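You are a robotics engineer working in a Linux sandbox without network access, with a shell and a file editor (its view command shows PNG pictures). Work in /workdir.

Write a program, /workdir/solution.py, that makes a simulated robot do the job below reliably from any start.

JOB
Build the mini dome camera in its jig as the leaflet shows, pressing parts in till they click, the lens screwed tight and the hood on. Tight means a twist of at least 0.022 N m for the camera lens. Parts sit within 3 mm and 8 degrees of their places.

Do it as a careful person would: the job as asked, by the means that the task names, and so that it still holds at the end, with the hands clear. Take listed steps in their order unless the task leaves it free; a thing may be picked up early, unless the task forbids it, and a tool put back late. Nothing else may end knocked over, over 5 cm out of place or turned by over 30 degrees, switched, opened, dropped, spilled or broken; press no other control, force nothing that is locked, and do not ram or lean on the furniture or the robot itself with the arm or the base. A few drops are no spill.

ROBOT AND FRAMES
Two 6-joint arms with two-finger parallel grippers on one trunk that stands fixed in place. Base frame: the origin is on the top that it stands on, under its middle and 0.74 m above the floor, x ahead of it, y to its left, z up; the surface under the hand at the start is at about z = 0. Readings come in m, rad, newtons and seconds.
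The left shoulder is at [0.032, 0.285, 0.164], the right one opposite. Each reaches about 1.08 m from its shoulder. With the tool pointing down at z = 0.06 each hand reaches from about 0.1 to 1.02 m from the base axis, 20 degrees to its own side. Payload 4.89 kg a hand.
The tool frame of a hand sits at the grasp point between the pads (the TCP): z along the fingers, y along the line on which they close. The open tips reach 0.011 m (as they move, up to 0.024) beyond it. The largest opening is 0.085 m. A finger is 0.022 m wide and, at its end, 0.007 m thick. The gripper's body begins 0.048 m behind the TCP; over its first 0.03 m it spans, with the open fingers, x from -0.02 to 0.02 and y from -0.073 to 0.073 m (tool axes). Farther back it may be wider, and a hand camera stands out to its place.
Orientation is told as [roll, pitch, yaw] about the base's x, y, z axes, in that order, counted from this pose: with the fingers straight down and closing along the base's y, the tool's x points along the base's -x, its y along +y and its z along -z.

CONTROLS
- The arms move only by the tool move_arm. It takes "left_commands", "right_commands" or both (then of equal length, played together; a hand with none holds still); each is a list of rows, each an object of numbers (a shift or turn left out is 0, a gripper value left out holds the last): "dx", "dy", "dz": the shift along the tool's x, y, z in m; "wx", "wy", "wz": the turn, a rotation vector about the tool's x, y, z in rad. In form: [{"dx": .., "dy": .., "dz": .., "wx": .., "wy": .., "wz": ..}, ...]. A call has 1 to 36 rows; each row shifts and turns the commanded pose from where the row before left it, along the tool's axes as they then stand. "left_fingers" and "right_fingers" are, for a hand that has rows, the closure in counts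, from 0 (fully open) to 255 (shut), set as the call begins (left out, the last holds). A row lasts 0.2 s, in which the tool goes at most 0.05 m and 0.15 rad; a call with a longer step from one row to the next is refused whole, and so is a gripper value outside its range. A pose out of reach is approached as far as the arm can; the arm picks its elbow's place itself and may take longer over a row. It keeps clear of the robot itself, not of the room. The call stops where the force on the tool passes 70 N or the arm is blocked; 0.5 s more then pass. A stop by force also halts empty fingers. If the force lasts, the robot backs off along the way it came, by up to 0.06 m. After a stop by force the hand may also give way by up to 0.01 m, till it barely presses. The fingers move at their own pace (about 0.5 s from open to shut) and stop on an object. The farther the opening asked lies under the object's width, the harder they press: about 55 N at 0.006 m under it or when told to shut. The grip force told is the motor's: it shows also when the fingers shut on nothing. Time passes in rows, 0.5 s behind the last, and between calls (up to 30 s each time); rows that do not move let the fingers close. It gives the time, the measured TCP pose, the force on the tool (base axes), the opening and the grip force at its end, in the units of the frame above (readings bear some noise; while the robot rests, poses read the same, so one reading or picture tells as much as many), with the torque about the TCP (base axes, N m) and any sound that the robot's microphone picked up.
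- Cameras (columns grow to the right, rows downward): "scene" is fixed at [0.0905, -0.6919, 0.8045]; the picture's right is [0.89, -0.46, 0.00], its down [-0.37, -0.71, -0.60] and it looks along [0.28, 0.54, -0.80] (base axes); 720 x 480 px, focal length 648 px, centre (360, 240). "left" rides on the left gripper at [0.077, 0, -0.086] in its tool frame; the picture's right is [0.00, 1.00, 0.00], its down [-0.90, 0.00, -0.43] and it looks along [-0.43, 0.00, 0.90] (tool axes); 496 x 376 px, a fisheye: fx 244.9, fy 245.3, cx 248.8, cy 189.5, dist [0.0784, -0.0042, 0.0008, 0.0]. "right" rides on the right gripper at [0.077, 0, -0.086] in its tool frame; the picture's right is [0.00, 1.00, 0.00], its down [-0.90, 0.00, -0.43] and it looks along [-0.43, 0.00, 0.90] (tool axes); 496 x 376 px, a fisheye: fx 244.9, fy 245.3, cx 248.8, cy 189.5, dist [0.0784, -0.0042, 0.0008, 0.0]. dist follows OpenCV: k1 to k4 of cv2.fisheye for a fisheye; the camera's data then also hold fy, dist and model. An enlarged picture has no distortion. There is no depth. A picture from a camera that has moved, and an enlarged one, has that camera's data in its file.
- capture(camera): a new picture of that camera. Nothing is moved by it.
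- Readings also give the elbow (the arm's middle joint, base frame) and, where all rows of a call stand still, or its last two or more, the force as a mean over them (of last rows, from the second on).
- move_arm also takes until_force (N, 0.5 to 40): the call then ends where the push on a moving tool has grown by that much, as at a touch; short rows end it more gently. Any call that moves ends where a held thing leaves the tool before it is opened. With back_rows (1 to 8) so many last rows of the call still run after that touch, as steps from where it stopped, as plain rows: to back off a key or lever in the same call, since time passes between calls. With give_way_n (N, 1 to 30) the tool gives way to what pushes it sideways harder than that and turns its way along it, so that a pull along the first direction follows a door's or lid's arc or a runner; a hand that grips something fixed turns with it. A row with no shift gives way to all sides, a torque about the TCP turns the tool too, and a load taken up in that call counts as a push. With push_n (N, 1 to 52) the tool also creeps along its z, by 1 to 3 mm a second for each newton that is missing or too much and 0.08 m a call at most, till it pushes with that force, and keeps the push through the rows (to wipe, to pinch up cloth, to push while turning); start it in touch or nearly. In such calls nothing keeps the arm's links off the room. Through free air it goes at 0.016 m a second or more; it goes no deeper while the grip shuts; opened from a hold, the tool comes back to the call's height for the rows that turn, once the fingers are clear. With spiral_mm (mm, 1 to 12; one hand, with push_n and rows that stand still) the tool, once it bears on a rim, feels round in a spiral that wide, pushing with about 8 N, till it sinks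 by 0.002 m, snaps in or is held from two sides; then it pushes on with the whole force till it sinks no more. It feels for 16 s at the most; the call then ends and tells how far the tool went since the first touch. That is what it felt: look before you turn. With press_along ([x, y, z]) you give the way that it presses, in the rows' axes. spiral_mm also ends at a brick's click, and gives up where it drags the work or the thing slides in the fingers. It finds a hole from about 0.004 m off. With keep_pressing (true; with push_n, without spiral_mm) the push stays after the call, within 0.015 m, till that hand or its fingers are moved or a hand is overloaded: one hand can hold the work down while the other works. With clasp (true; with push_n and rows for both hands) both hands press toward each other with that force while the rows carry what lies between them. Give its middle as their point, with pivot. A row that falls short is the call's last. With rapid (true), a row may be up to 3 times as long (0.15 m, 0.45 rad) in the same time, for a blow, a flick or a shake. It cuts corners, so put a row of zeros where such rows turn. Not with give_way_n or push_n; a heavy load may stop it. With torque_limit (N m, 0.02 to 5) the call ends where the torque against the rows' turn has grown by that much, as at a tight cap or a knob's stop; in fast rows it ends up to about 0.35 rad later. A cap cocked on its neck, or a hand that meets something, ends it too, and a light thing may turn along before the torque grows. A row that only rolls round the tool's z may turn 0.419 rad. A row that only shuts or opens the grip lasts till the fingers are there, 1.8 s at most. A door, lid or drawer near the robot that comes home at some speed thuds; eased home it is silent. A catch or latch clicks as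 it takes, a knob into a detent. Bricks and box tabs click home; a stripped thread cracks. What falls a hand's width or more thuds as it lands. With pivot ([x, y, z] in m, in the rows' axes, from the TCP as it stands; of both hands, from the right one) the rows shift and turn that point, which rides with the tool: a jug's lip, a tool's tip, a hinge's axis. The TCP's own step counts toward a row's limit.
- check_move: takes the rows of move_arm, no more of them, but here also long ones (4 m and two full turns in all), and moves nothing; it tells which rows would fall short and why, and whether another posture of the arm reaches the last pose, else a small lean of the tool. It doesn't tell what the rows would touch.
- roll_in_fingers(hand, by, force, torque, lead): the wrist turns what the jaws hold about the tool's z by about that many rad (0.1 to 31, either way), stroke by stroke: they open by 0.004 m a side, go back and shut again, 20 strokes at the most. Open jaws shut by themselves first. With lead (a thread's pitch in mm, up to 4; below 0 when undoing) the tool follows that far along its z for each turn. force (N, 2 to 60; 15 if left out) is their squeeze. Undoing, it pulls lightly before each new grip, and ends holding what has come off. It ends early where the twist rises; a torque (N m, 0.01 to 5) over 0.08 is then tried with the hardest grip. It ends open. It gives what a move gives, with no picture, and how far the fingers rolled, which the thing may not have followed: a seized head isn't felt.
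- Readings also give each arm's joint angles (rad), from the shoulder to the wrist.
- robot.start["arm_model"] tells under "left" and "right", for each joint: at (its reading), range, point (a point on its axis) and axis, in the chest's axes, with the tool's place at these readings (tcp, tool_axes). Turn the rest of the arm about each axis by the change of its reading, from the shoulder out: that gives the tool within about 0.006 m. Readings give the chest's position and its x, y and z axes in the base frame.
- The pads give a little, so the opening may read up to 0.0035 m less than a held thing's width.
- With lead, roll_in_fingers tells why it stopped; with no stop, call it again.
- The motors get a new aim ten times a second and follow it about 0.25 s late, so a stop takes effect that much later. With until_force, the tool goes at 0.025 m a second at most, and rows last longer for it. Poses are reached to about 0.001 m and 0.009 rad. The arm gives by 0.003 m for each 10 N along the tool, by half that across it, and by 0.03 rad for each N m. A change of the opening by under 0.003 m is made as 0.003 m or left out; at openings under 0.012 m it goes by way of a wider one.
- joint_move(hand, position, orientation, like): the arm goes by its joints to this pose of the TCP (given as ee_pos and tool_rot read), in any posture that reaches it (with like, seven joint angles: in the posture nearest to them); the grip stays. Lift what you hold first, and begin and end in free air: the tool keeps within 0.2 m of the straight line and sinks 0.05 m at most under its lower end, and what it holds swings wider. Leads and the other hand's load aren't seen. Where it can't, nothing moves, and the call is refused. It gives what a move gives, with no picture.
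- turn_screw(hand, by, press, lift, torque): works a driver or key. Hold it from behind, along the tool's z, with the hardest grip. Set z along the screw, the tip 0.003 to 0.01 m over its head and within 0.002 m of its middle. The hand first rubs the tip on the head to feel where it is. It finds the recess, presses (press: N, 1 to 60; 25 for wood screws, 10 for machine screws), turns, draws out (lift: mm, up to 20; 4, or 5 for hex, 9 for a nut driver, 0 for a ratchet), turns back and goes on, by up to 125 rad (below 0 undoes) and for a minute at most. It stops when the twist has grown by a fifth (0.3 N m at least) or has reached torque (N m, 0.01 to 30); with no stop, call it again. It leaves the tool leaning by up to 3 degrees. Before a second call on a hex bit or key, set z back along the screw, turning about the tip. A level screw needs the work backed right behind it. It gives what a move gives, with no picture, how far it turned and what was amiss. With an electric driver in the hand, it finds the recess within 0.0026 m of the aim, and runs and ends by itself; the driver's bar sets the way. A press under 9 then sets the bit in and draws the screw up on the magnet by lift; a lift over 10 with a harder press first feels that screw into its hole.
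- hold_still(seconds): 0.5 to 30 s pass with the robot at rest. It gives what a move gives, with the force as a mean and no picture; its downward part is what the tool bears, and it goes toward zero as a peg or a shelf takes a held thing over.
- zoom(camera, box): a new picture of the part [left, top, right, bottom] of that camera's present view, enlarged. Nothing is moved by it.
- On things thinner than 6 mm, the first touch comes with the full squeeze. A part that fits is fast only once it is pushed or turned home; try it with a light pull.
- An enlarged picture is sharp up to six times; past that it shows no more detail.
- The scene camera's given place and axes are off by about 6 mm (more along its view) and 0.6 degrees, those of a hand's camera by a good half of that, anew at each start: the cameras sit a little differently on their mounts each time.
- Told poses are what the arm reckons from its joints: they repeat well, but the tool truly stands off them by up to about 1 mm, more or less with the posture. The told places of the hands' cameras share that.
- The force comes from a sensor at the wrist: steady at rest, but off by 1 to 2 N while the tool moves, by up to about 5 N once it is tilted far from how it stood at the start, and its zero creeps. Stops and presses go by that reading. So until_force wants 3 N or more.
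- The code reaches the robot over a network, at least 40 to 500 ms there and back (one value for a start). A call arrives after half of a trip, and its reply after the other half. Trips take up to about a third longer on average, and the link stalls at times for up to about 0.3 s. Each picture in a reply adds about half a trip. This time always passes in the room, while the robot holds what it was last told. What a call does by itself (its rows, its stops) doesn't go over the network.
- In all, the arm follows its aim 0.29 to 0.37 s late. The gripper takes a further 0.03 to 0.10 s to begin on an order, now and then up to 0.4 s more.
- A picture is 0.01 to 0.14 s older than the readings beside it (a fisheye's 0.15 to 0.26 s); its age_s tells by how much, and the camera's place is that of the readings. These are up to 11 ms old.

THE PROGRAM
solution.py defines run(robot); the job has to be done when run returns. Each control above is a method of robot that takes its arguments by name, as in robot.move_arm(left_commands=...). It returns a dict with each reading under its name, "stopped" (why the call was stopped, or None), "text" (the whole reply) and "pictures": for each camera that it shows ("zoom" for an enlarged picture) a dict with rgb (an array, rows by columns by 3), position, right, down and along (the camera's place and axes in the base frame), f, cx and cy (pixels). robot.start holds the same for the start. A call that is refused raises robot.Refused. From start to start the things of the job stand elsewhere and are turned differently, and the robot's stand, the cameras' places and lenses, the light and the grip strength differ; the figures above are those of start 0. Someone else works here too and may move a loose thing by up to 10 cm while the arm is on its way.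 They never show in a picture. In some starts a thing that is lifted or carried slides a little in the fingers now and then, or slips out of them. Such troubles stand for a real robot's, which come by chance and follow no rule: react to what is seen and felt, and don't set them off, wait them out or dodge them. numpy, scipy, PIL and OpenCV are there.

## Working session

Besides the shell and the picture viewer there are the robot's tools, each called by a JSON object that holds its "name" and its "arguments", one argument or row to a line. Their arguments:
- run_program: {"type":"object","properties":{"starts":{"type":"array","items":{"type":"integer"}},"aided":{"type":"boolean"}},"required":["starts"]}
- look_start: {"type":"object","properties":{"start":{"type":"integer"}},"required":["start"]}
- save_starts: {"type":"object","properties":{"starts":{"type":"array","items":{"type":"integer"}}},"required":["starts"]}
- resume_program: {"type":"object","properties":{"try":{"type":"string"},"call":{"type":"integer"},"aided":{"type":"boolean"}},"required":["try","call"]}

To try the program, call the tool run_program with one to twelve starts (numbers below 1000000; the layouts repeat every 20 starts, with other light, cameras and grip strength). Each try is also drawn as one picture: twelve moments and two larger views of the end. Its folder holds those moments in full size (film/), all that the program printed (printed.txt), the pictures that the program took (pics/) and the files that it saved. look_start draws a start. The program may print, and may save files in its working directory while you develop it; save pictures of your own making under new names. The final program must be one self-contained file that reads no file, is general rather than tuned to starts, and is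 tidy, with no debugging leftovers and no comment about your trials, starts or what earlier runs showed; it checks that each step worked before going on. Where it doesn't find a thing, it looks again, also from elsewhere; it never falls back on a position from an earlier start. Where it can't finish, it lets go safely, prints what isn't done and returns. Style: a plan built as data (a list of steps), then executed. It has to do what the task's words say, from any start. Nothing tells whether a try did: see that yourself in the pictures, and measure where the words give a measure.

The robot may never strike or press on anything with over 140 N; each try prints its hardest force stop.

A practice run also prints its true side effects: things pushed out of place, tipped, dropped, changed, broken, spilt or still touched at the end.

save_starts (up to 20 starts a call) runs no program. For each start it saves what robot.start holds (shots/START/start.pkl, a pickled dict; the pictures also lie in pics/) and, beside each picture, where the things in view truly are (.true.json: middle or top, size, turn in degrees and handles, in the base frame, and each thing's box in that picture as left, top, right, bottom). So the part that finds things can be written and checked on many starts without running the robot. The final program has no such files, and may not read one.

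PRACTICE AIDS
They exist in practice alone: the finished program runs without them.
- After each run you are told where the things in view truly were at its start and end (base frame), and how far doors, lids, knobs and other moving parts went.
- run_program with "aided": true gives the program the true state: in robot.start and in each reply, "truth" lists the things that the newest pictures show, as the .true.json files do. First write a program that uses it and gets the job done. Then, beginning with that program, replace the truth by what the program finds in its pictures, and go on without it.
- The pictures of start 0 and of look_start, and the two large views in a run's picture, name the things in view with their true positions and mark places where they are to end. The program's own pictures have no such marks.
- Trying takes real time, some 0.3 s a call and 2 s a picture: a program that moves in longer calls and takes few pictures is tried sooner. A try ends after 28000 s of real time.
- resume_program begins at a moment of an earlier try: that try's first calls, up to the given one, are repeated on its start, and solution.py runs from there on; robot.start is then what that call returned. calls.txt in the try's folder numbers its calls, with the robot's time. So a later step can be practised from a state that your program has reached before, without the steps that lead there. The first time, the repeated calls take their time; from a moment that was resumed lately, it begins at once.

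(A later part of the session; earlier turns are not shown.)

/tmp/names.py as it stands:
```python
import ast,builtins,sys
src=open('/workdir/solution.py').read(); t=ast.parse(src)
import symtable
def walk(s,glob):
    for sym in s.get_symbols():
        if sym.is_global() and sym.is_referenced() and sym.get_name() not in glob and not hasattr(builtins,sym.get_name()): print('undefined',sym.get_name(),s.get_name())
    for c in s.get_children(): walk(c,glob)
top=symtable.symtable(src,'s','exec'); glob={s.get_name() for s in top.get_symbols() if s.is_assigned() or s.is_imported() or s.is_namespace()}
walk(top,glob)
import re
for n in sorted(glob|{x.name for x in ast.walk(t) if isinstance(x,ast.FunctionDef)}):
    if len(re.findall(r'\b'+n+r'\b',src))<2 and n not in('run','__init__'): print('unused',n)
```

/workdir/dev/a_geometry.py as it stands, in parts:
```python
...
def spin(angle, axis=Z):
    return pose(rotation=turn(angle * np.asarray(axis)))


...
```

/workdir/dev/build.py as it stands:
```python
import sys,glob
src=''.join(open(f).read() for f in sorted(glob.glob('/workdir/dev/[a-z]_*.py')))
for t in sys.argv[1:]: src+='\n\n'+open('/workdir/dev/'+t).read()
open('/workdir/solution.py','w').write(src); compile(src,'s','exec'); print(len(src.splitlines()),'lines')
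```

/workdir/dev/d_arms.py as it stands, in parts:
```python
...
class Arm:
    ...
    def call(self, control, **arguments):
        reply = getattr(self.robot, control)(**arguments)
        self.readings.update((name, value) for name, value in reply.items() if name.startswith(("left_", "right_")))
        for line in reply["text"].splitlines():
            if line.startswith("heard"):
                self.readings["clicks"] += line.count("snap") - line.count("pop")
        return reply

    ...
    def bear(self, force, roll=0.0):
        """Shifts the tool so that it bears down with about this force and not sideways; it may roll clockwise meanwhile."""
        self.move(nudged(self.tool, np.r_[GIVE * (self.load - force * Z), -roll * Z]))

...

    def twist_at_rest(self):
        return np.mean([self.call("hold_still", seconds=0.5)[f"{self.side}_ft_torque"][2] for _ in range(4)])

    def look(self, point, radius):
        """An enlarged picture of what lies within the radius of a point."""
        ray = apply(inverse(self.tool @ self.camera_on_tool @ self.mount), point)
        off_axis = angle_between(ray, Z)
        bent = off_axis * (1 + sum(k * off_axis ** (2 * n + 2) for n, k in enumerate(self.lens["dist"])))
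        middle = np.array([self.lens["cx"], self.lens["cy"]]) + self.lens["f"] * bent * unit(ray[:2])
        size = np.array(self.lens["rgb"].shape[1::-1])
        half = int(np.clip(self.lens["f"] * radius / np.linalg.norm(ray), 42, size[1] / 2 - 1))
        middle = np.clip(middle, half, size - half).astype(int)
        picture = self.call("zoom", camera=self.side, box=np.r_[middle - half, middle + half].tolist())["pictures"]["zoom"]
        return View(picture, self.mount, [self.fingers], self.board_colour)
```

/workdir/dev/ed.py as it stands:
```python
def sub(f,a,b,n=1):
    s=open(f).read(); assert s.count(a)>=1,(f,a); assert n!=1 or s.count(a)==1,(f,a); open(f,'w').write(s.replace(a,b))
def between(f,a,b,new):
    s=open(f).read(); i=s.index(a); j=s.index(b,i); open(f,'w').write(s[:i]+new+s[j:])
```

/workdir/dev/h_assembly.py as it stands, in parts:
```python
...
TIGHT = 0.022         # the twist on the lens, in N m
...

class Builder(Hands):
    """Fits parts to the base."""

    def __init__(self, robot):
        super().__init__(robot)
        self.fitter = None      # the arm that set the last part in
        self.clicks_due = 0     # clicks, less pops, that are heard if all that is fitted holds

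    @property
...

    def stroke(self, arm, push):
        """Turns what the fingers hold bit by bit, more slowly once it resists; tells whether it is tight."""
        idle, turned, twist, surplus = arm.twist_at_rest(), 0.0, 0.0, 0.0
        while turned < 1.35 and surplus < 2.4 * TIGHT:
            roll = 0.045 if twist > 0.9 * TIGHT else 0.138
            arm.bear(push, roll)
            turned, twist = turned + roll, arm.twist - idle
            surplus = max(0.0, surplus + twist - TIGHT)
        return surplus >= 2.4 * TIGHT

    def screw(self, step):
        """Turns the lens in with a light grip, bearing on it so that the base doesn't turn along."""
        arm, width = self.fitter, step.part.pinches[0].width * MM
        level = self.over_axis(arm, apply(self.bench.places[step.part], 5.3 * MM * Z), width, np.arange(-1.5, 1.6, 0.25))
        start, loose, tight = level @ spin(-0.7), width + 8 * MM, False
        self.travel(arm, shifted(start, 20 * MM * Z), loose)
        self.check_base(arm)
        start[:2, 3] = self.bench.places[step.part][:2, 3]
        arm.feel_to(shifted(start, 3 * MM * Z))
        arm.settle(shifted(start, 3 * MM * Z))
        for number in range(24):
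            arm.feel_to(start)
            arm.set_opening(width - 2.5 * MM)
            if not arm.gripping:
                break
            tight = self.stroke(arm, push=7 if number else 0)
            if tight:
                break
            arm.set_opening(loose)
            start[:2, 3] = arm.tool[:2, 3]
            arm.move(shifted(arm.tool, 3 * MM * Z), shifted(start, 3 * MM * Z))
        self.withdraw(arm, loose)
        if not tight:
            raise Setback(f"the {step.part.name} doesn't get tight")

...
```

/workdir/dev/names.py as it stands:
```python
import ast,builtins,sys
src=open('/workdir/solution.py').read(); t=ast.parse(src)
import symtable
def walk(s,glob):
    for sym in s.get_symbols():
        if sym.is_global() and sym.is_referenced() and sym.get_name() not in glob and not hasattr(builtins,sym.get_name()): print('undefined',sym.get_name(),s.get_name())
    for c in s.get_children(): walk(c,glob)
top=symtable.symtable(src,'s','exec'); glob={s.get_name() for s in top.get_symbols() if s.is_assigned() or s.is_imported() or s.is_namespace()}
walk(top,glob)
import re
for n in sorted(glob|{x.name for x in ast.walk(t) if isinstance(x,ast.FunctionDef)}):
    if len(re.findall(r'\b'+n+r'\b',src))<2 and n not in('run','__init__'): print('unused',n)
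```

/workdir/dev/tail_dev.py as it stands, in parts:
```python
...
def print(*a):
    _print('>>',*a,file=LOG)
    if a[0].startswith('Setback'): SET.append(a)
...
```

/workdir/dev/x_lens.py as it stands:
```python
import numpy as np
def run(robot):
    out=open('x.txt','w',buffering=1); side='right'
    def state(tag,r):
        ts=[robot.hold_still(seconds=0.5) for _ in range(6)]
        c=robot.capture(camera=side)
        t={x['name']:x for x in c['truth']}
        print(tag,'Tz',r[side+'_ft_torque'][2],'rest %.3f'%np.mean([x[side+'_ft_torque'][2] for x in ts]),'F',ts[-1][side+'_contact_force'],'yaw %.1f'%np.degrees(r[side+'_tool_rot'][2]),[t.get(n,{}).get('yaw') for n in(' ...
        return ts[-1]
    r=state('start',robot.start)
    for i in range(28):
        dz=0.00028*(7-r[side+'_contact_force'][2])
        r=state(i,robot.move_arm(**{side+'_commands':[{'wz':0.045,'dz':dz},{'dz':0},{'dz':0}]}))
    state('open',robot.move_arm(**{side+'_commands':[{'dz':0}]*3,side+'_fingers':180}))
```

```bash
cd /workdir; cat > /tmp/sim.py <<'E'
import numpy as np
rng=np.random.default_rng(0)
def go(sig,model,N,fine,thr,slow):
    zero=rng.normal(0,.01); on=18.4+rng.uniform(-.1,.1); a=0; n=0
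    rd=lambda t:round(t+zero-0.0001*n+rng.normal(0,sig),2)
    T=[rd(0) for _ in range(N+6)]
    while a<25:
        free=np.mean(T[-40:-N])
        if np.mean(T[-N:])-free>thr: break
        a+=fine if max(T[-2:])-free>slow else .138; n+=1
        T.append(rd(.004+model(a-on)))
    return a-on,n
M={'plat.02':lambda x:0 if x<0 else .02 if x<.45 else .056,'plat.03':lambda x:0 if x<0 else .03 if x<.45 else .056,'ramp':lambda x:np.clip((x+.1)*.1,0,.056),'low':lambda x:0 if x<0 else .025 if x<.45 else .036}
for P in [(8,.04,.022,.015),(7,.04,.022,.015),(8,.035,.022,.013)]:
  for k,m in M.items():
    o=[]
    for sig in(.007,.013):
        r=np.array([go(sig,m,*P) for _ in range(400)]); o.append((np.percentile(r[:,0],[0,2,50,98,100]).round(2).tolist(),int(r[:,1].mean())))
    print(P,k,o)
E
python3 /tmp/sim.py | sed 's/, /,/g'
```

```text
(8,0.04,0.022,0.015) plat.02 [([0.23,0.3,0.51,0.64,0.69],145),([-18.39,0.2,0.51,0.68,0.72],161)]
(8,0.04,0.022,0.015) plat.03 [([0.17,0.2,0.31,0.49,0.66],143),([-18.27,0.17,0.32,0.58,0.74],162)]
(8,0.04,0.022,0.015) ramp [([0.23,0.26,0.35,0.43,0.48],142),([-17.39,0.21,0.36,0.5,0.57],162)]
(8,0.04,0.022,0.015) low [([0.2,0.24,0.4,0.75,6.68],145),([-18.17,0.21,0.43,0.93,6.75],165)]
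(7,0.04,0.022,0.015) plat.02 [([0.17,0.26,0.51,0.64,0.67],145),([-18.31,0.17,0.51,0.66,0.74],162)]
(7,0.04,0.022,0.015) plat.03 [([0.13,0.17,0.28,0.45,0.52],142),([-18.36,0.14,0.3,0.57,0.66],161)]
(7,0.04,0.022,0.015) ramp [([0.2,0.24,0.33,0.43,0.51],142),([-18.3,0.14,0.34,0.48,0.51],159)]
(7,0.04,0.022,0.015) low [([0.18,0.21,0.36,0.69,6.72],144),([-18.17,0.16,0.37,0.82,6.77],163)]
(8,0.035,0.022,0.013) plat.02 [([0.21,0.27,0.5,0.64,0.69],150),([0.14,0.22,0.5,0.66,0.71],174)]
(8,0.035,0.022,0.013) plat.03 [([0.14,0.18,0.28,0.44,0.5],146),([-18.44,0.11,0.3,0.53,0.63],169)]
(8,0.035,0.022,0.013) ramp [([0.22,0.25,0.32,0.42,0.48],146),([-18.39,0.18,0.34,0.48,0.62],171)]
(8,0.035,0.022,0.013) low [([0.18,0.21,0.35,0.73,6.7],150),([-18.38,0.18,0.37,0.99,6.76],172)]
```

```bash
cd /workdir; python3 - <<'E'
s=open('/tmp/sim.py').read()
s=s.replace("T=[rd(0) for _ in range(N+6)]","T=[rd(0) for _ in range(20)]; E=T[:]").replace("free=np.mean(T[-40:-N])","free=np.mean(E[-30:])")
s=s.replace("a+=fine if max(T[-2:])-free>slow else .138; n+=1","res=max(T[-2:])-free>slow; a+=fine if res else .138; n+=1").replace("T.append(rd(.004+model(a-on)))","T.append(rd(.004+model(a-on))); E+=[] if res else T[-1:]")
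s=s.replace("[(8,.04,.022,.015),(7,.04,.022,.015),(8,.035,.022,.013)]","[(8,.035,.022,.013),(9,.035,.022,.013)]").replace("[0,2,50,98,100]","[.5,5,50,95,99.5]").replace("range(400)","range(800)")
open('/tmp/sim.py','w').write(s)
E
python3 /tmp/sim.py | sed 's/, /,/g'
```

```text
(8,0.035,0.022,0.013) plat.02 [([0.25,0.35,0.5,0.62,0.66],151),([0.16,0.27,0.52,0.64,0.69],177)]
(8,0.035,0.022,0.013) plat.03 [([0.15,0.2,0.28,0.38,0.48],147),([0.11,0.18,0.3,0.52,0.65],174)]
(8,0.035,0.022,0.013) ramp [([0.22,0.26,0.32,0.4,0.44],147),([0.15,0.23,0.34,0.45,0.52],174)]
(8,0.035,0.022,0.013) low [([0.19,0.24,0.36,0.6,0.7],150),([0.15,0.21,0.43,0.75,1.26],177)]
(9,0.035,0.022,0.013) plat.02 [([0.29,0.39,0.51,0.64,0.68],151),([0.22,0.31,0.52,0.66,0.72],177)]
(9,0.035,0.022,0.013) plat.03 [([0.2,0.23,0.32,0.42,0.49],148),([0.15,0.21,0.33,0.52,0.64],175)]
(9,0.035,0.022,0.013) ramp [([0.25,0.27,0.34,0.41,0.46],148),([0.19,0.25,0.35,0.47,0.53],175)]
(9,0.035,0.022,0.013) low [([0.24,0.27,0.4,0.62,0.78],150),([0.19,0.25,0.46,0.82,1.24],177)]
```

```bash
cd /workdir/dev; python3 - <<'E'
from ed import *
f='h_assembly.py'
sub(f,'''class Builder(Hands):''','''class Gauge:
    """Tells the twist on a thread from the wrist's noisy readings, against those of easy turning."""

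    def __init__(self, idle):
        self.easy, self.readings = list(idle), list(idle)

    def twists(self, count):
        return np.array(self.readings[-count:]) - np.mean(self.easy[-30:])

    @property
    def resists(self):
        return self.twists(2).max() > 0.6 * TIGHT

    @property
    def tight(self):
        return self.twists(8).mean() > TIGHT

    def note(self, reading):
        if not self.resists:
            self.easy.append(reading)
        self.readings.append(reading)


class Builder(Hands):''')
between(f,'    def stroke(self','    def screw(','''    def stroke(self, arm, gauge, push):
        """Turns what the fingers hold bit by bit, more slowly once it resists, till it is tight or the stroke ends."""
        turned = 0.0
        while turned < 1.35 and not gauge.tight:
            roll = 0.035 if gauge.resists else 0.138
            arm.bear(push, roll)
            gauge.note(arm.twist)
            turned += roll

''')
sub(f,'start, loose, tight = level @ spin(-0.7), width + 8 * MM, False','start, loose = level @ spin(-0.7), width + 8 * MM')
sub(f,'''        for number in range(24):''','''        gauge = Gauge(arm.twists_at_rest(20))
        for number in range(24):''')
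sub(f,'''            tight = self.stroke(arm, push=7 if number else 0)
            if tight:''','''            self.stroke(arm, gauge, push=7 if number else 0)
            if gauge.tight:''')
sub(f,'if not tight:','if not gauge.tight:')
between('d_arms.py','    def twist_at_rest','    def look(','''    def twists_at_rest(self, count):
        return [self.call("hold_still", seconds=0.5)[f"{self.side}_ft_torque"][2] for _ in range(count)]

''')
sub('tail_dev.py',"+2200","+2600")
E
python3 build.py tail_dev.py; python3 names.py
```

```text
1944 lines
unused __getattr__
unused json
```

{"name": "run_program", "arguments": {
  "starts": [232,223,204,206,207,208],
  "aided": true
}}

```text
start 232: the program crashed; ended at 1 s after 1 calls; force stops 0; side effects: none; picture: runs/031_start232/film.png
truly, at the start (base frame, m): sealing ring middle [0.37, 0.115, 0.018], turned -90.0 degrees; infrared lamp ring middle [0.35, -0.35, 0.021], turned -90.0 degrees; dome liner middle [0.325, -0.48, 0.022], turned -81.0 degrees; round circuit board middle [0.37, -0.02, 0.025], turned -70.0 degrees; power module middle [0.252, -0.322, 0.011], turned 98.0 degrees; speaker middle [0.242, -0.002, 0.015], turned -135.0 degrees; microphone middle [0.278, -0.24, 0.012], turned -150.0 degrees; pan ring middle [0.242, -0.491, 0.024], turned -16.0 degrees; camera eyeball middle [0.399, -0.556, 0.015], turned 139.0 degrees; image sensor middle [0.425, -0.372, 0.017], turned 64.0 degrees; camera lens middle [0.432, -0.305, 0.016], turned -63.0 degrees; mini dome hood middle [0.39, -0.17, 0.047], turned -90.0 degrees; dome leaflet middle [0.575, -0.122, 0.133], turned -89.0 degrees; dome kit board middle [0.305, -0.17, 0.011], turned -90.0 degrees
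truly, at the end (base frame, m): sealing ring middle [0.37, 0.115, 0.018], turned -90.0 degrees; infrared lamp ring middle [0.35, -0.35, 0.021], turned -90.0 degrees; dome liner middle [0.325, -0.48, 0.022], turned -81.0 degrees; round circuit board middle [0.37, -0.02, 0.025], turned -70.0 degrees; power module middle [0.252, -0.322, 0.011], turned 98.0 degrees; speaker middle [0.242, -0.002, 0.015], turned -135.0 degrees; microphone middle [0.278, -0.24, 0.012], turned -150.0 degrees; pan ring middle [0.242, -0.491, 0.024], turned -16.0 degrees; camera eyeball middle [0.399, -0.556, 0.015], turned 139.0 degrees; image sensor middle [0.425, -0.372, 0.017], turned 64.0 degrees; camera lens middle [0.432, -0.305, 0.016], turned -63.0 degrees; mini dome hood middle [0.39, -0.17, 0.047], turned -90.0 degrees; dome leaflet middle [0.575, -0.122, 0.133], turned -89.0 degrees; dome kit board middle [0.305, -0.17, 0.011], turned -90.0 degrees
CRASH
Traceback (most recent call last):
  File "solution.py", line 1944, in run
    _print(*[l[3:].strip() for l in open('log.txt') if l.startswith('>>') and not l.endswith('is in.\n')],'fitted',len(H[0].bench.fitted)-1)
                                                                                                                       ~^^^
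IndexError: list index out of range

start 223: the program crashed; ended at 1 s after 1 calls; force stops 0; side effects: none; picture: runs/031_start223/film.png
truly, at the start (base frame, m): sealing ring middle [0.37, 0.163, 0.028], turned -90.0 degrees; infrared lamp ring middle [0.35, -0.3, 0.021], turned -90.0 degrees; dome liner middle [0.293, -0.424, 0.022], turned 116.0 degrees; round circuit board middle [0.388, 0.081, 0.023], turned -157.0 degrees; power module middle [0.253, -0.023, 0.011], turned 106.0 degrees; speaker middle [0.25, 0.105, 0.015], turned -121.0 degrees; microphone middle [0.262, 0.011, 0.012], turned 73.0 degrees; pan ring middle [0.275, -0.246, 0.024], turned -116.0 degrees; camera eyeball middle [0.402, -0.417, 0.022], turned -31.0 degrees; image sensor middle [0.444, -0.197, 0.017], turned -67.0 degrees; camera lens middle [0.402, -0.249, 0.016], turned 37.0 degrees; mini dome hood middle [0.39, -0.12, 0.047], turned -90.0 degrees; dome leaflet middle [0.57, -0.12, 0.133], turned -90.0 degrees; dome kit board middle [0.305, -0.12, 0.011], turned -90.0 degrees
truly, at the end (base frame, m): sealing ring middle [0.37, 0.163, 0.028], turned -90.0 degrees; infrared lamp ring middle [0.35, -0.3, 0.021], turned -90.0 degrees; dome liner middle [0.293, -0.424, 0.022], turned 116.0 degrees; round circuit board middle [0.388, 0.081, 0.023], turned -157.0 degrees; power module middle [0.253, -0.023, 0.011], turned 106.0 degrees; speaker middle [0.25, 0.105, 0.015], turned -121.0 degrees; microphone middle [0.262, 0.011, 0.012], turned 73.0 degrees; pan ring middle [0.275, -0.246, 0.024], turned -116.0 degrees; camera eyeball middle [0.402, -0.417, 0.022], turned -31.0 degrees; image sensor middle [0.444, -0.197, 0.017], turned -67.0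 degrees; camera lens middle [0.402, -0.249, 0.016], turned 37.0 degrees; mini dome hood middle [0.39, -0.12, 0.047], turned -90.0 degrees; dome leaflet middle [0.57, -0.12, 0.133], turned -90.0 degrees; dome kit board middle [0.305, -0.12, 0.011], turned -90.0 degrees
CRASH
Traceback (most recent call last):
  File "solution.py", line 1944, in run
    _print(*[l[3:].strip() for l in open('log.txt') if l.startswith('>>') and not l.endswith('is in.\n')],'fitted',len(H[0].bench.fitted)-1)
                                                                                                                       ~^^^
IndexError: list index out of range

start 204: the program crashed; ended at 1 s after 1 calls; force stops 0; side effects: none; picture: runs/031_start204/film.png
truly, at the start (base frame, m): sealing ring middle [0.42, 0.215, 0.018], turned -90.0 degrees; infrared lamp ring middle [0.4, -0.25, 0.021], turned -90.0 degrees; dome liner middle [0.322, -0.386, 0.022], turned -51.0 degrees; round circuit board middle [0.42, 0.08, 0.025], turned -70.0 degrees; power module middle [0.349, 0.004, 0.011], turned -32.0 degrees; speaker middle [0.32, 0.216, 0.015], turned -158.0 degrees; microphone middle [0.275, 0.057, 0.012], turned -20.0 degrees; pan ring middle [0.312, -0.164, 0.024], turned 97.0 degrees; camera eyeball middle [0.329, -0.253, 0.022], turned -179.0 degrees; image sensor middle [0.448, -0.263, 0.017], turned -139.0 degrees; camera lens middle [0.431, -0.17, 0.016], turned -48.0 degrees; mini dome hood middle [0.455, -0.042, 0.047], turned 82.0 degrees; dome leaflet middle [0.625, -0.089, 0.133], turned -90.0 degrees; dome kit board middle [0.355, -0.07, 0.011], turned -90.0 degrees; mini dome base middle [0.302, -0.07, 0.024], turned -90.0 degrees
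truly, at the end (base frame, m): sealing ring middle [0.42, 0.215, 0.018], turned -90.0 degrees; infrared lamp ring middle [0.4, -0.25, 0.021], turned -90.0 degrees; dome liner middle [0.322, -0.386, 0.022], turned -51.0 degrees; round circuit board middle [0.42, 0.08, 0.025], turned -70.0 degrees; power module middle [0.349, 0.004, 0.011], turned -32.0 degrees; speaker middle [0.32, 0.216, 0.015], turned -158.0 degrees; microphone middle [0.275, 0.057, 0.012], turned -20.0 degrees; pan ring middle [0.312, -0.164, 0.024], turned 97.0 degrees; camera eyeball middle [0.329, -0.253, 0.022], turned -179.0 degrees; image sensor middle [0.448, -0.263, 0.017], turned -139.0 degrees; camera lens middle [0.431, -0.17, 0.016], turned -48.0 degrees; mini dome hood middle [0.455, -0.042, 0.047], turned 82.0 degrees; dome leaflet middle [0.625, -0.089, 0.133], turned -90.0 degrees; dome kit board middle [0.355, -0.07, 0.011], turned -90.0 degrees; mini dome base middle [0.302, -0.07, 0.024], turned -90.0 degrees
CRASH
Traceback (most recent call last):
  File "solution.py", line 1944, in run
    _print(*[l[3:].strip() for l in open('log.txt') if l.startswith('>>') and not l.endswith('is in.\n')],'fitted',len(H[0].bench.fitted)-1)
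                                                                                                                       ~^^^
IndexError: list index out of range

start 206: the program crashed; ended at 1 s after 1 calls; force stops 0; side effects: none; picture: runs/031_start206/film.png
truly, at the start (base frame, m): sealing ring middle [0.42, 0.113, 0.028], turned -90.0 degrees; infrared lamp ring middle [0.4, -0.35, 0.021], turned -90.0 degrees; dome liner middle [0.412, -0.507, 0.022], turned -91.0 degrees; round circuit board middle [0.401, 0.039, 0.025], turned -49.0 degrees; power module middle [0.277, 0.131, 0.011], turned 32.0 degrees; speaker middle [0.273, 0.051, 0.015], turned 64.0 degrees; microphone middle [0.384, 0.203, 0.004], turned 103.0 degrees; pan ring middle [0.305, -0.295, 0.024], turned -75.0 degrees; camera eyeball middle [0.346, -0.406, 0.022], turned -78.0 degrees; image sensor middle [0.456, -0.245, 0.017], turned -172.0 degrees; camera lens middle [0.491, -0.307, 0.016], turned -136.0 degrees; mini dome hood middle [0.456, -0.118, 0.047], turned 93.0 degrees; dome leaflet middle [0.62, -0.17, 0.133], turned -90.0 degrees; teal t-shirt middle [0.371, 0.514, 0.046], its own corners (two of the hem, then the upper outer ends) [[0.414, 0.612, 0.002], [0.395, 0.58, 0.001], [0.331, 0.611, 0.031], [0.345, 0.61, 0.004]], the middle of its top edge [0.349, 0.455, 0.079], 12% lying open; dome kit board middle [0.355, -0.17, 0.011], turned -90.0 degrees
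truly, at the end (base frame, m): sealing ring middle [0.42, 0.113, 0.028], turned -90.0 degrees; infrared lamp ring middle [0.4, -0.35, 0.021], turned -90.0 degrees; dome liner middle [0.412, -0.507, 0.022], turned -91.0 degrees; round circuit board middle [0.401, 0.039, 0.025], turned -49.0 degrees; power module middle [0.277, 0.131, 0.011], turned 32.0 degrees; speaker middle [0.273, 0.051, 0.015], turned 64.0 degrees; microphone middle [0.384, 0.203, 0.004], turned 103.0 degrees; pan ring middle [0.305, -0.295, 0.024], turned -75.0 degrees; camera eyeball middle [0.346, -0.406, 0.022], turned -78.0 degrees; image sensor middle [0.456, -0.245, 0.017], turned -172.0 degrees; camera lens middle [0.491, -0.307, 0.016], turned -136.0 degrees; mini dome hood middle [0.456, -0.118, 0.047], turned 93.0 degrees; dome leaflet middle [0.62, -0.17, 0.133], turned -90.0 degrees; teal t-shirt middle [0.371, 0.514, 0.046], its own corners (two of the hem, then the upper outer ends) [[0.414, 0.612, 0.002], [0.395, 0.58, 0.001], [0.331, 0.611, 0.031], [0.345, 0.61, 0.004]], the middle of its top edge [0.349, 0.455, 0.079], 12% lying open; dome kit board middle [0.355, -0.17, 0.011], turned -90.0 degrees
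CRASH
Traceback (most recent call last):
  File "solution.py", line 1944, in run
    _print(*[l[3:].strip() for l in open('log.txt') if l.startswith('>>') and not l.endswith('is in.\n')],'fitted',len(H[0].bench.fitted)-1)
                                                                                                                       ~^^^
IndexError: list index out of range

start 207: the program crashed; ended at 1 s after 1 calls; force stops 0; side effects: none; picture: runs/031_start207/film.png
truly, at the start (base frame, m): sealing ring middle [0.37, 0.262, 0.028], turned -90.0 degrees; infrared lamp ring middle [0.35, -0.2, 0.021], turned -90.0 degrees; dome liner middle [0.397, -0.274, 0.022], turned -52.0 degrees; round circuit board middle [0.362, 0.19, 0.023], turned -91.0 degrees; power module middle [0.216, 0.173, 0.011], turned -168.0 degrees; speaker middle [0.232, 0.13, 0.015], turned -161.0 degrees; microphone middle [0.25, 0.254, 0.012], turned -144.0 degrees; pan ring middle [0.255, -0.145, 0.024], turned -75.0 degrees; camera eyeball middle [0.276, -0.305, 0.022], turned -38.0 degrees; image sensor middle [0.354, -0.159, 0.017], turned -129.0 degrees; camera lens middle [0.394, -0.156, 0.016], turned -45.0 degrees; mini dome hood middle [0.398, -0.049, 0.047], turned 81.0 degrees; dome leaflet middle [0.576, -0.025, 0.133], turned -91.0 degrees; teal t-shirt middle [0.321, 0.664, 0.046], its own corners (two of the hem, then the upper outer ends) [[0.364, 0.762, 0.002], [0.345, 0.73, 0.001], [0.281, 0.76, 0.031], [0.296, 0.76, 0.004]], the middle of its top edge [0.3, 0.605, 0.079], 12% lying open; dome kit board middle [0.305, -0.02, 0.011], turned -90.0 degrees; mini dome base middle [0.252, -0.02, 0.024], turned -90.0 degrees
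truly, at the end (base frame, m): sealing ring middle [0.37, 0.262, 0.028], turned -90.0 degrees; infrared lamp ring middle [0.35, -0.2, 0.021], turned -90.0 degrees; dome liner middle [0.397, -0.274, 0.022], turned -52.0 degrees; round circuit board middle [0.362, 0.19, 0.023], turned -91.0 degrees; power module middle [0.216, 0.173, 0.011], turned -168.0 degrees; speaker middle [0.232, 0.13, 0.015], turned -161.0 degrees; microphone middle [0.25, 0.254, 0.012], turned -144.0 degrees; pan ring middle [0.255, -0.145, 0.024], turned -75.0 degrees; camera eyeball middle [0.276, -0.305, 0.022], turned -38.0 degrees; image sensor middle [0.354, -0.159, 0.017], turned -129.0 degrees; camera lens middle [0.394, -0.156, 0.016], turned -45.0 degrees; mini dome hood middle [0.398, -0.049, 0.047], turned 81.0 degrees; dome leaflet middle [0.576, -0.025, 0.133], turned -91.0 degrees; teal t-shirt middle [0.321, 0.664, 0.046], its own corners (two of the hem, then the upper outer ends) [[0.364, 0.762, 0.002], [0.345, 0.73, 0.001], [0.281, 0.76, 0.031], [0.296, 0.76, 0.004]], the middle of its top edge [0.3, 0.605, 0.079], 12% lying open; dome kit board middle [0.305, -0.02, 0.011], turned -90.0 degrees; mini dome base middle [0.252, -0.02, 0.024], turned -90.0 degrees
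CRASH
Traceback (most recent call last):
  File "solution.py", line 1944, in run
    _print(*[l[3:].strip() for l in open('log.txt') if l.startswith('>>') and not l.endswith('is in.\n')],'fitted',len(H[0].bench.fitted)-1)
                                                                                                                       ~^^^
IndexError: list index out of range

start 208: the program crashed; ended at 1 s after 1 calls; force stops 0; side effects: none; picture: runs/031_start208/film.png
truly, at the start (base frame, m): sealing ring middle [0.42, 0.262, 0.028], turned -90.0 degrees; infrared lamp ring middle [0.4, -0.2, 0.021], turned -90.0 degrees; dome liner middle [0.416, -0.343, 0.022], turned 88.0 degrees; round circuit board middle [0.415, 0.19, 0.023], turned 111.0 degrees; power module middle [0.284, 0.125, 0.011], turned 39.0 degrees; speaker middle [0.331, 0.057, 0.015], turned 9.0 degrees; microphone middle [0.272, 0.31, 0.012], turned 122.0 degrees; pan ring middle [0.502, -0.321, 0.024], turned 135.0 degrees; camera eyeball middle [0.26, -0.29, 0.022], turned 33.0 degrees; image sensor middle [0.451, -0.199, 0.017], turned -72.0 degrees; camera lens middle [0.386, -0.107, 0.016], turned 63.0 degrees; mini dome hood middle [0.423, 0.033, 0.047], turned 3.0 degrees; dome leaflet middle [0.628, -0.016, 0.133], turned -91.0 degrees; dome kit board middle [0.355, -0.02, 0.011], turned -90.0 degrees; mini dome base middle [0.302, -0.02, 0.024], turned -90.0 degrees; teal t-shirt middle [0.371, 0.664, 0.046], its own corners (two of the hem, then the upper outer ends) [[0.414, 0.762, 0.002], [0.395, 0.73, 0.001], [0.331, 0.76, 0.031], [0.346, 0.76, 0.004]], the middle of its top edge [0.35, 0.605, 0.079], 12% lying open
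truly, at the end (base frame, m): sealing ring middle [0.42, 0.262, 0.028], turned -90.0 degrees; infrared lamp ring middle [0.4, -0.2, 0.021], turned -90.0 degrees; dome liner middle [0.416, -0.343, 0.022], turned 88.0 degrees; round circuit board middle [0.415, 0.19, 0.023], turned 111.0 degrees; power module middle [0.284, 0.125, 0.011], turned 39.0 degrees; speaker middle [0.331, 0.057, 0.015], turned 9.0 degrees; microphone middle [0.272, 0.31, 0.012], turned 122.0 degrees; pan ring middle [0.502, -0.321, 0.024], turned 135.0 degrees; camera eyeball middle [0.26, -0.29, 0.022], turned 33.0 degrees; image sensor middle [0.451, -0.199, 0.017], turned -72.0 degrees; camera lens middle [0.386, -0.107, 0.016], turned 63.0 degrees; mini dome hood middle [0.423, 0.033, 0.047], turned 3.0 degrees; dome leaflet middle [0.628, -0.016, 0.133], turned -91.0 degrees; dome kit board middle [0.355, -0.02, 0.011], turned -90.0 degrees; mini dome base middle [0.302, -0.02, 0.024], turned -90.0 degrees; teal t-shirt middle [0.371, 0.664, 0.046], its own corners (two of the hem, then the upper outer ends) [[0.414, 0.762, 0.002], [0.395, 0.73, 0.001], [0.331, 0.76, 0.031], [0.346, 0.76, 0.004]], the middle of its top edge [0.35, 0.605, 0.079], 12% lying open
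CRASH
Traceback (most recent call last):
  File "solution.py", line 1944, in run
    _print(*[l[3:].strip() for l in open('log.txt') if l.startswith('>>') and not l.endswith('is in.\n')],'fitted',len(H[0].bench.fitted)-1)
                                                                                                                       ~^^^
IndexError: list index out of range
```

```bash
cd /workdir; tail -12 runs/031_start208/log.txt | cut -c1-200; cat runs/031_start208/calls.txt; cat runs/029_start218/calls.txt | head -3; ls runs/031_start208 runs/031_start208/pics
```

```text
    try: _run(Spy(robot))
         ~~~~^^^^^^^^^^^^
  File "solution.py", line 1817, in run
    r=state('start',robot.start)
  File "solution.py", line 1812, in state
    ts=[robot.hold_still(seconds=0.5) for _ in range(6)]
        ~~~~~~~~~~~~~~~~^^^^^^^^^^^^^
  File "solution.py", line 1845, in f
    side='left' if 'left_commands' in k or k.get('hand')=='left' else 'right' if 'right_commands' in k else Spy.side
                                                                                                            ^^^^^^^^
AttributeError: type object 'Spy' has no attribute 'side'

1 1.1 s hold_still
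1 3.6 s move_arm
2 6.5 s move_arm
3 6.7 s zoom
runs/031_start208:
calls.txt
film
film.png
log.txt
ov
pics
printed.txt
solution.py
views.pkl
x.txt

runs/031_start208/pics:
000_left.json
000_left.png
000_right.json
000_right.png
000_scene.json
000_scene.png
```

```bash
cd /workdir/dev; mv x_lens.py exp_lens.py; sed -i 's/\[a-z\]_/[a-h]_/' build.py tools.py; python3 build.py tail_dev.py; python3 names.py; grep -c "^def run" ../solution.py
```

```text
1930 lines
unused __getattr__
unused json
2
```

{"name": "run_program", "arguments": {
  "starts": [232,223,204,206,207,208],
  "aided": true
}}

```text
start 232: the program ran to its end; ended at 943 s after 362 calls; force stops 0; side effects: none; picture: runs/032_start232/film.png
truly, at the start (base frame, m): sealing ring middle [0.37, 0.115, 0.018], turned -90.0 degrees; infrared lamp ring middle [0.35, -0.35, 0.021], turned -90.0 degrees; dome liner middle [0.325, -0.48, 0.022], turned -81.0 degrees; round circuit board middle [0.37, -0.02, 0.025], turned -70.0 degrees; power module middle [0.252, -0.322, 0.011], turned 98.0 degrees; speaker middle [0.242, -0.002, 0.015], turned -135.0 degrees; microphone middle [0.278, -0.24, 0.012], turned -150.0 degrees; pan ring middle [0.242, -0.491, 0.024], turned -16.0 degrees; camera eyeball middle [0.399, -0.556, 0.015], turned 139.0 degrees; image sensor middle [0.425, -0.372, 0.017], turned 64.0 degrees; camera lens middle [0.432, -0.305, 0.016], turned -63.0 degrees; mini dome hood middle [0.39, -0.17, 0.047], turned -90.0 degrees; dome leaflet middle [0.575, -0.122, 0.133], turned -89.0 degrees; dome kit board middle [0.305, -0.17, 0.011], turned -90.0 degrees
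truly, at the end (base frame, m): sealing ring middle [0.244, -0.17, 0.02], turned -164.0 degrees; infrared lamp ring middle [0.35, -0.35, 0.021], turned -90.0 degrees; dome liner middle [0.325, -0.48, 0.022], turned -81.0 degrees; round circuit board middle [0.245, -0.17, 0.029], turned -88.0 degrees; power module middle [0.246, -0.204, 0.032], turned 93.0 degrees; speaker middle [0.244, -0.137, 0.03], turned -136.0 degrees; microphone middle [0.268, -0.146, 0.031], turned -162.0 degrees; pan ring middle [0.242, -0.49, 0.024], turned -16.0 degrees; camera eyeball middle [0.399, -0.556, 0.015], turned 139.0 degrees; image sensor middle [0.425, -0.372, 0.017], turned 64.0 degrees; camera lens middle [0.432, -0.305, 0.016], turned -63.0 degrees; mini dome hood middle [0.39, -0.17, 0.047], turned -90.0 degrees; mini dome base middle [0.252, -0.17, 0.024], turned -90.0 degrees; dome kit board middle [0.305, -0.17, 0.011], turned -90.0 degrees
WATCHDOG
Setback: the sealing ring slipped out of the fingers. Setback: the power module slipped out of the fingers. Setback: the fingers didn't get round the pan ring. Setback: the fingers didn't get round the pan ring. Setback: the fingers didn't get round the pan ring. Setback: the fingers didn't get round the pan ring. Setback: the fingers didn't get round the pan ring. Setback: the fingers didn't get round the pan ring. fitted 5

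start 223: the program ran to its end; ended at 1483 s after 781 calls; force stops 0; side effects: none; picture: runs/032_start223/film.png
truly, at the start (base frame, m): sealing ring middle [0.37, 0.163, 0.028], turned -90.0 degrees; infrared lamp ring middle [0.35, -0.3, 0.021], turned -90.0 degrees; dome liner middle [0.293, -0.424, 0.022], turned 116.0 degrees; round circuit board middle [0.388, 0.081, 0.023], turned -157.0 degrees; power module middle [0.253, -0.023, 0.011], turned 106.0 degrees; speaker middle [0.25, 0.105, 0.015], turned -121.0 degrees; microphone middle [0.262, 0.011, 0.012], turned 73.0 degrees; pan ring middle [0.275, -0.246, 0.024], turned -116.0 degrees; camera eyeball middle [0.402, -0.417, 0.022], turned -31.0 degrees; image sensor middle [0.444, -0.197, 0.017], turned -67.0 degrees; camera lens middle [0.402, -0.249, 0.016], turned 37.0 degrees; mini dome hood middle [0.39, -0.12, 0.047], turned -90.0 degrees; dome leaflet middle [0.57, -0.12, 0.133], turned -90.0 degrees; dome kit board middle [0.305, -0.12, 0.011], turned -90.0 degrees
truly, at the end (base frame, m): sealing ring middle [0.245, -0.12, 0.02], turned -120.0 degrees; infrared lamp ring middle [0.245, -0.119, 0.072], turned -92.0 degrees; dome liner middle [0.245, -0.12, 0.054], turned 151.0 degrees; round circuit board middle [0.245, -0.119, 0.029], turned -91.0 degrees; power module middle [0.245, -0.153, 0.032], turned 89.0 degrees; speaker middle [0.246, -0.086, 0.03], turned -171.0 degrees; microphone middle [0.269, -0.096, 0.031], turned 163.0 degrees; pan ring middle [0.245, -0.119, 0.05], turned -92.0 degrees; camera eyeball middle [0.245, -0.119, 0.055], turned 88.0 degrees; image sensor middle [0.245, -0.119, 0.072], turned -92.0 degrees; camera lens middle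 [0.245, -0.119, 0.082], turned 76.0 degrees; mini dome hood middle [0.245, -0.119, 0.06], turned -97.0 degrees
Setback: the right camera doesn't show the base clearly. Setback: the circuit board slipped out of the fingers. fitted 12

start 204: the program ran to its end; ended at 1546 s after 718 calls; force stops 0; side effects: none; picture: runs/032_start204/film.png
truly, at the start (base frame, m): sealing ring middle [0.42, 0.215, 0.018], turned -90.0 degrees; infrared lamp ring middle [0.4, -0.25, 0.021], turned -90.0 degrees; dome liner middle [0.322, -0.386, 0.022], turned -51.0 degrees; round circuit board middle [0.42, 0.08, 0.025], turned -70.0 degrees; power module middle [0.349, 0.004, 0.011], turned -32.0 degrees; speaker middle [0.32, 0.216, 0.015], turned -158.0 degrees; microphone middle [0.275, 0.057, 0.012], turned -20.0 degrees; pan ring middle [0.312, -0.164, 0.024], turned 97.0 degrees; camera eyeball middle [0.329, -0.253, 0.022], turned -179.0 degrees; image sensor middle [0.448, -0.263, 0.017], turned -139.0 degrees; camera lens middle [0.431, -0.17, 0.016], turned -48.0 degrees; mini dome hood middle [0.455, -0.042, 0.047], turned 82.0 degrees; dome leaflet middle [0.625, -0.089, 0.133], turned -90.0 degrees; dome kit board middle [0.355, -0.07, 0.011], turned -90.0 degrees; mini dome base middle [0.302, -0.07, 0.024], turned -90.0 degrees
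truly, at the end (base frame, m): sealing ring middle [0.295, -0.069, 0.02], turned -98.0 degrees; infrared lamp ring middle [0.296, -0.069, 0.072], turned -121.0 degrees; dome liner middle [0.295, -0.069, 0.054], turned -12.0 degrees; round circuit board middle [0.296, -0.069, 0.029], turned -90.0 degrees; power module middle [0.296, -0.103, 0.032], turned 90.0 degrees; speaker middle [0.295, -0.036, 0.03], turned -160.0 degrees; microphone middle [0.319, -0.046, 0.031], turned 164.0 degrees; pan ring middle [0.296, -0.069, 0.05], turned 88.0 degrees; camera eyeball middle [0.296, -0.069, 0.055], turned -92.0 degrees; image sensor middle [0.296, -0.07, 0.072], turned 178.0 degrees; camera lens middle [0.296, -0.07, 0.082], turned -55.0 degrees; mini dome hood middle [0.296, -0.069, 0.06], turned 78.0 degrees
fitted 12

start 206: the program ran to its end; ended at 1560 s after 778 calls; force stops 0; side effects: none; picture: runs/032_start206/film.png
truly, at the start (base frame, m): sealing ring middle [0.42, 0.113, 0.028], turned -90.0 degrees; infrared lamp ring middle [0.4, -0.35, 0.021], turned -90.0 degrees; dome liner middle [0.412, -0.507, 0.022], turned -91.0 degrees; round circuit board middle [0.401, 0.039, 0.025], turned -49.0 degrees; power module middle [0.277, 0.131, 0.011], turned 32.0 degrees; speaker middle [0.273, 0.051, 0.015], turned 64.0 degrees; microphone middle [0.384, 0.203, 0.004], turned 103.0 degrees; pan ring middle [0.305, -0.295, 0.024], turned -75.0 degrees; camera eyeball middle [0.346, -0.406, 0.022], turned -78.0 degrees; image sensor middle [0.456, -0.245, 0.017], turned -172.0 degrees; camera lens middle [0.491, -0.307, 0.016], turned -136.0 degrees; mini dome hood middle [0.456, -0.118, 0.047], turned 93.0 degrees; dome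 leaflet middle [0.62, -0.17, 0.133], turned -90.0 degrees; teal t-shirt middle [0.371, 0.514, 0.046], its own corners (two of the hem, then the upper outer ends) [[0.414, 0.612, 0.002], [0.395, 0.58, 0.001], [0.331, 0.611, 0.031], [0.345, 0.61, 0.004]], the middle of its top edge [0.349, 0.455, 0.079], 12% lying open; dome kit board middle [0.355, -0.17, 0.011], turned -90.0 degrees
truly, at the end (base frame, m): sealing ring middle [0.296, -0.17, 0.02], turned -97.0 degrees; infrared lamp ring middle [0.295, -0.17, 0.072], turned -29.0 degrees; dome liner middle [0.295, -0.17, 0.054], turned -136.0 degrees; round circuit board middle [0.296, -0.17, 0.029], turned -89.0 degrees; power module middle [0.297, -0.204, 0.032], turned 91.0 degrees; speaker middle [0.295, -0.137, 0.03], turned 22.0 degrees; microphone middle [0.319, -0.146, 0.031], turned 45.0 degrees; pan ring middle [0.296, -0.17, 0.05], turned -89.0 degrees; camera eyeball middle [0.296, -0.17, 0.055], turned 91.0 degrees; image sensor middle [0.296, -0.17, 0.072], turned -179.0 degrees; camera lens middle [0.296, -0.17, 0.082], turned -142.0 degrees; mini dome hood middle [0.296, -0.17, 0.06], turned 91.0 degrees
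Setback: the fingers didn't get round the speaker. fitted 12

start 207: the program ran to its end; ended at 1324 s after 688 calls; force stops 0; side effects: none; picture: runs/032_start207/film.png
truly, at the start (base frame, m): sealing ring middle [0.37, 0.262, 0.028], turned -90.0 degrees; infrared lamp ring middle [0.35, -0.2, 0.021], turned -90.0 degrees; dome liner middle [0.397, -0.274, 0.022], turned -52.0 degrees; round circuit board middle [0.362, 0.19, 0.023], turned -91.0 degrees; power module middle [0.216, 0.173, 0.011], turned -168.0 degrees; speaker middle [0.232, 0.13, 0.015], turned -161.0 degrees; microphone middle [0.25, 0.254, 0.012], turned -144.0 degrees; pan ring middle [0.255, -0.145, 0.024], turned -75.0 degrees; camera eyeball middle [0.276, -0.305, 0.022], turned -38.0 degrees; image sensor middle [0.354, -0.159, 0.017], turned -129.0 degrees; camera lens middle [0.394, -0.156, 0.016], turned -45.0 degrees; mini dome hood middle [0.398, -0.049, 0.047], turned 81.0 degrees; dome leaflet middle [0.576, -0.025, 0.133], turned -91.0 degrees; teal t-shirt middle [0.321, 0.664, 0.046], its own corners (two of the hem, then the upper outer ends) [[0.364, 0.762, 0.002], [0.345, 0.73, 0.001], [0.281, 0.76, 0.031], [0.296, 0.76, 0.004]], the middle of its top edge [0.3, 0.605, 0.079], 12% lying open; dome kit board middle [0.305, -0.02, 0.011], turned -90.0 degrees; mini dome base middle [0.252, -0.02, 0.024], turned -90.0 degrees
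truly, at the end (base frame, m): sealing ring middle [0.245, -0.02, 0.02], turned -98.0 degrees; infrared lamp ring middle [0.245, -0.021, 0.072], turned -121.0 degrees; dome liner middle [0.245, -0.02, 0.054], turned -12.0 degrees; round circuit board middle [0.245, -0.02, 0.029], turned -90.0 degrees; power module middle [0.245, -0.054, 0.032], turned 90.0 degrees; speaker middle [0.245, 0.013, 0.03], turned -166.0 degrees; microphone middle [0.269, 0.003, 0.031], turned 166.0 degrees; pan ring middle [0.245, -0.02, 0.05], turned -91.0 degrees; camera eyeball middle [0.245, -0.02, 0.055], turned 89.0 degrees; camera lens middle [0.245, -0.02, 0.082], turned -35.0 degrees; mini dome hood middle [0.245, -0.02, 0.06], turned 74.0 degrees
fitted 12

start 208: the program ran to its end; ended at 1460 s after 713 calls; force stops 0; side effects: none; picture: runs/032_start208/film.png
truly, at the start (base frame, m): sealing ring middle [0.42, 0.262, 0.028], turned -90.0 degrees; infrared lamp ring middle [0.4, -0.2, 0.021], turned -90.0 degrees; dome liner middle [0.416, -0.343, 0.022], turned 88.0 degrees; round circuit board middle [0.415, 0.19, 0.023], turned 111.0 degrees; power module middle [0.284, 0.125, 0.011], turned 39.0 degrees; speaker middle [0.331, 0.057, 0.015], turned 9.0 degrees; microphone middle [0.272, 0.31, 0.012], turned 122.0 degrees; pan ring middle [0.502, -0.321, 0.024], turned 135.0 degrees; camera eyeball middle [0.26, -0.29, 0.022], turned 33.0 degrees; image sensor middle [0.451, -0.199, 0.017], turned -72.0 degrees; camera lens middle [0.386, -0.107, 0.016], turned 63.0 degrees; mini dome hood middle [0.423, 0.033, 0.047], turned 3.0 degrees; dome leaflet middle [0.628, -0.016, 0.133], turned -91.0 degrees; dome kit board middle [0.355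, -0.02, 0.011], turned -90.0 degrees; mini dome base middle [0.302, -0.02, 0.024], turned -90.0 degrees; teal t-shirt middle [0.371, 0.664, 0.046], its own corners (two of the hem, then the upper outer ends) [[0.414, 0.762, 0.002], [0.395, 0.73, 0.001], [0.331, 0.76, 0.031], [0.346, 0.76, 0.004]], the middle of its top edge [0.35, 0.605, 0.079], 12% lying open
truly, at the end (base frame, m): sealing ring middle [0.295, -0.019, 0.02], turned -99.0 degrees; infrared lamp ring middle [0.295, -0.019, 0.072], turned 178.0 degrees; dome liner middle [0.295, -0.019, 0.054], turned 128.0 degrees; round circuit board middle [0.295, -0.019, 0.029], turned -92.0 degrees; power module middle [0.294, -0.053, 0.032], turned 88.0 degrees; speaker middle [0.296, 0.014, 0.03], turned 6.0 degrees; microphone middle [0.319, 0.003, 0.031], turned -62.0 degrees; pan ring middle [0.295, -0.019, 0.05], turned 88.0 degrees; camera eyeball middle [0.295, -0.019, 0.055], turned 88.0 degrees; image sensor middle [0.295, -0.019, 0.072], turned -93.0 degrees; camera lens middle [0.295, -0.019, 0.082], turned 56.0 degrees; mini dome hood middle [0.295, -0.019, 0.06], turned -4.0 degrees
Setback: the fingers didn't get round the image sensor. fitted 12
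```

```bash
cd /workdir; awk '/^INSERT pan/{f=1} f' runs/032_start232/log.txt | grep -v -E "look|fingers=0|CHECKP|IDENT|INSERT|  fit" | sed 's/, /,/g; s/ move//' | cut -c1-150 | head -34; grep -h "mount" runs/032*/log.txt runs/029*/log.txt | awk '{print $NF}' | tr '\n' ' '; grep mount runs/032_start223/log.txt
```

```text
TAKE pan ring right w54 c1.7 tilt30
  #289 746s r 17 fingers=68 p[285.6,-502.4,104.9] F[0.1,0.0,-0.1] Tz0.04 w62.4 g0 
   take match pan ring [-0.1,0.3,0.0] [0.0,0.0,0.1] 0.72
  #291 752s r 21 until_force=8 p[251.0,-492.7,42.5] F[-0.4,-0.4,0.7] Tz-0.02 w62.4 g0 
  #292 755s r 9 until_force=8 p[249.6,-493.0,42.0] F[0.0,-0.3,-0.5] Tz0.01 w62.4 g0 
  #293 758s r 9 until_force=8 p[249.9,-492.0,41.7] F[-0.3,0.3,0.0] Tz0.04 w62.4 g0 
  #294 760s r 9 until_force=8 p[249.5,-492.8,42.1] F[-0.3,0.1,-0.2] Tz0.02 w62.4 g0 
  #295 763s r 6 until_force=6 p[244.5,-490.6,32.0] F[0.0,-0.1,0.1] Tz0.01 w62.4 g0 
  #296 764s r 3 fingers=102 p[244.5,-490.6,32.0] F[-0.1,-0.5,0.3] Tz-0.02 w52.0 g2 
  #297 766s r 3 fingers=68 p[244.5,-490.6,32.0] F[-0.1,-0.5,0.4] Tz-0.01 w62.8 g0 
  #298 768s r 4  p[275.1,-499.5,87.0] F[-0.8,-0.2,-0.3] Tz-0.03 w62.8 g0 
>> Setback: the fingers didn't get round the pan ring.
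TAKE pan ring right w54 c1.7 tilt30
  #303 785s r 17 fingers=68 p[285.1,-501.7,105.3] F[-0.4,0.0,0.0] Tz0.02 w62.8 g0 
   take match pan ring [-0.2,0.1,0.0] [0.0,0.0,0.1] 0.74
  #305 790s r 21 until_force=8 p[250.3,-492.0,43.2] F[-0.2,-0.2,0.3] Tz0.0 w62.8 g0 
  #306 793s r 9 until_force=8 p[250.5,-491.9,41.6] F[-0.3,-0.5,-0.3] Tz-0.01 w62.8 g0 
  #307 796s r 9 until_force=8 p[249.8,-491.5,42.0] F[-0.4,-0.2,-0.1] Tz0.01 w62.8 g0 
  #308 798s r 5 until_force=6 p[244.3,-490.4,31.3] F[0.0,0.3,0.3] Tz0.04 w62.8 g0 
  #309 800s r 3 fingers=102 p[244.5,-490.6,31.5] F[0.4,-0.4,1.0] Tz0.0 w52.0 g4 
  #310 802s r 3 fingers=68 p[244.4,-490.6,31.4] F[-0.1,-0.3,0.3] Tz0.0 w62.8 g0 
  #311 803s r 4  p[274.8,-498.5,87.0] F[-0.6,-0.3,-0.7] Tz-0.02 w62.8 g0 
>> Setback: the fingers didn't get round the pan ring.
TAKE pan ring right w54 c1.7 tilt30
  #316 820s r 17 fingers=68 p[285.5,-500.7,105.3] F[-0.4,0.3,-0.3] Tz0.04 w62.8 g0 
   take match pan ring [-0.1,-0.0,0.0] [0.0,0.0,0.1] 0.71
  #318 826s r 21 until_force=8 p[249.8,-491.1,41.2] F[-0.2,-0.3,0.1] Tz0.0 w62.8 g0 
  #319 828s r 9 until_force=8 p[250.1,-491.4,41.9] F[-0.2,-0.2,-0.1] Tz0.01 w62.8 g0 
  #320 830s r 5 until_force=6 p[243.9,-490.9,31.5] F[-0.5,-0.1,0.2] Tz0.01 w62.8 g0 
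  #321 832s r 3 fingers=102 p[243.9,-490.9,31.5] F[-0.4,-0.4,0.0] Tz0.0 w52.0 g5 
  #322 834s r 3 fingers=68 p[243.9,-490.9,31.4] F[-0.6,-0.3,0.1] Tz-0.02 w62.8 g0 
  #323 836s r 4  p[275.3,-499.0,86.6] F[-1.0,0.0,-0.7] Tz-0.01 w62.8 g0 
>> Setback: the fingers didn't get round the pan ring.
TAKE pan ring right w54 c1.7 tilt30
0.77 0.81 0.84 0.81 0.82 0.81 0.85 0.81 0.56 0.86 0.77 0.8 0.83 0.81 0.82 0.8 0.72 0.86 0.83 0.8 0.82 0.8 0.84 0.8 0.83    mount [0.3, -4.1, 2.2] [0.1, 0.1, 0.0] base [244.7, -119.6, 8.0] [0.0, -0.0, 0.5] 0.56
   mount [0.7, -5.0, 5.2] [0.1, 0.0, 0.0] base [244.7, -119.6, 8.0] [0.0, 0.0, -0.0] 0.86
   mount [1.1, -2.2, -1.9] [-0.7, 0.3, 0.2] base [245.3, -120.1, 8.0] [0.0, 0.0, -0.2] 0.77
```

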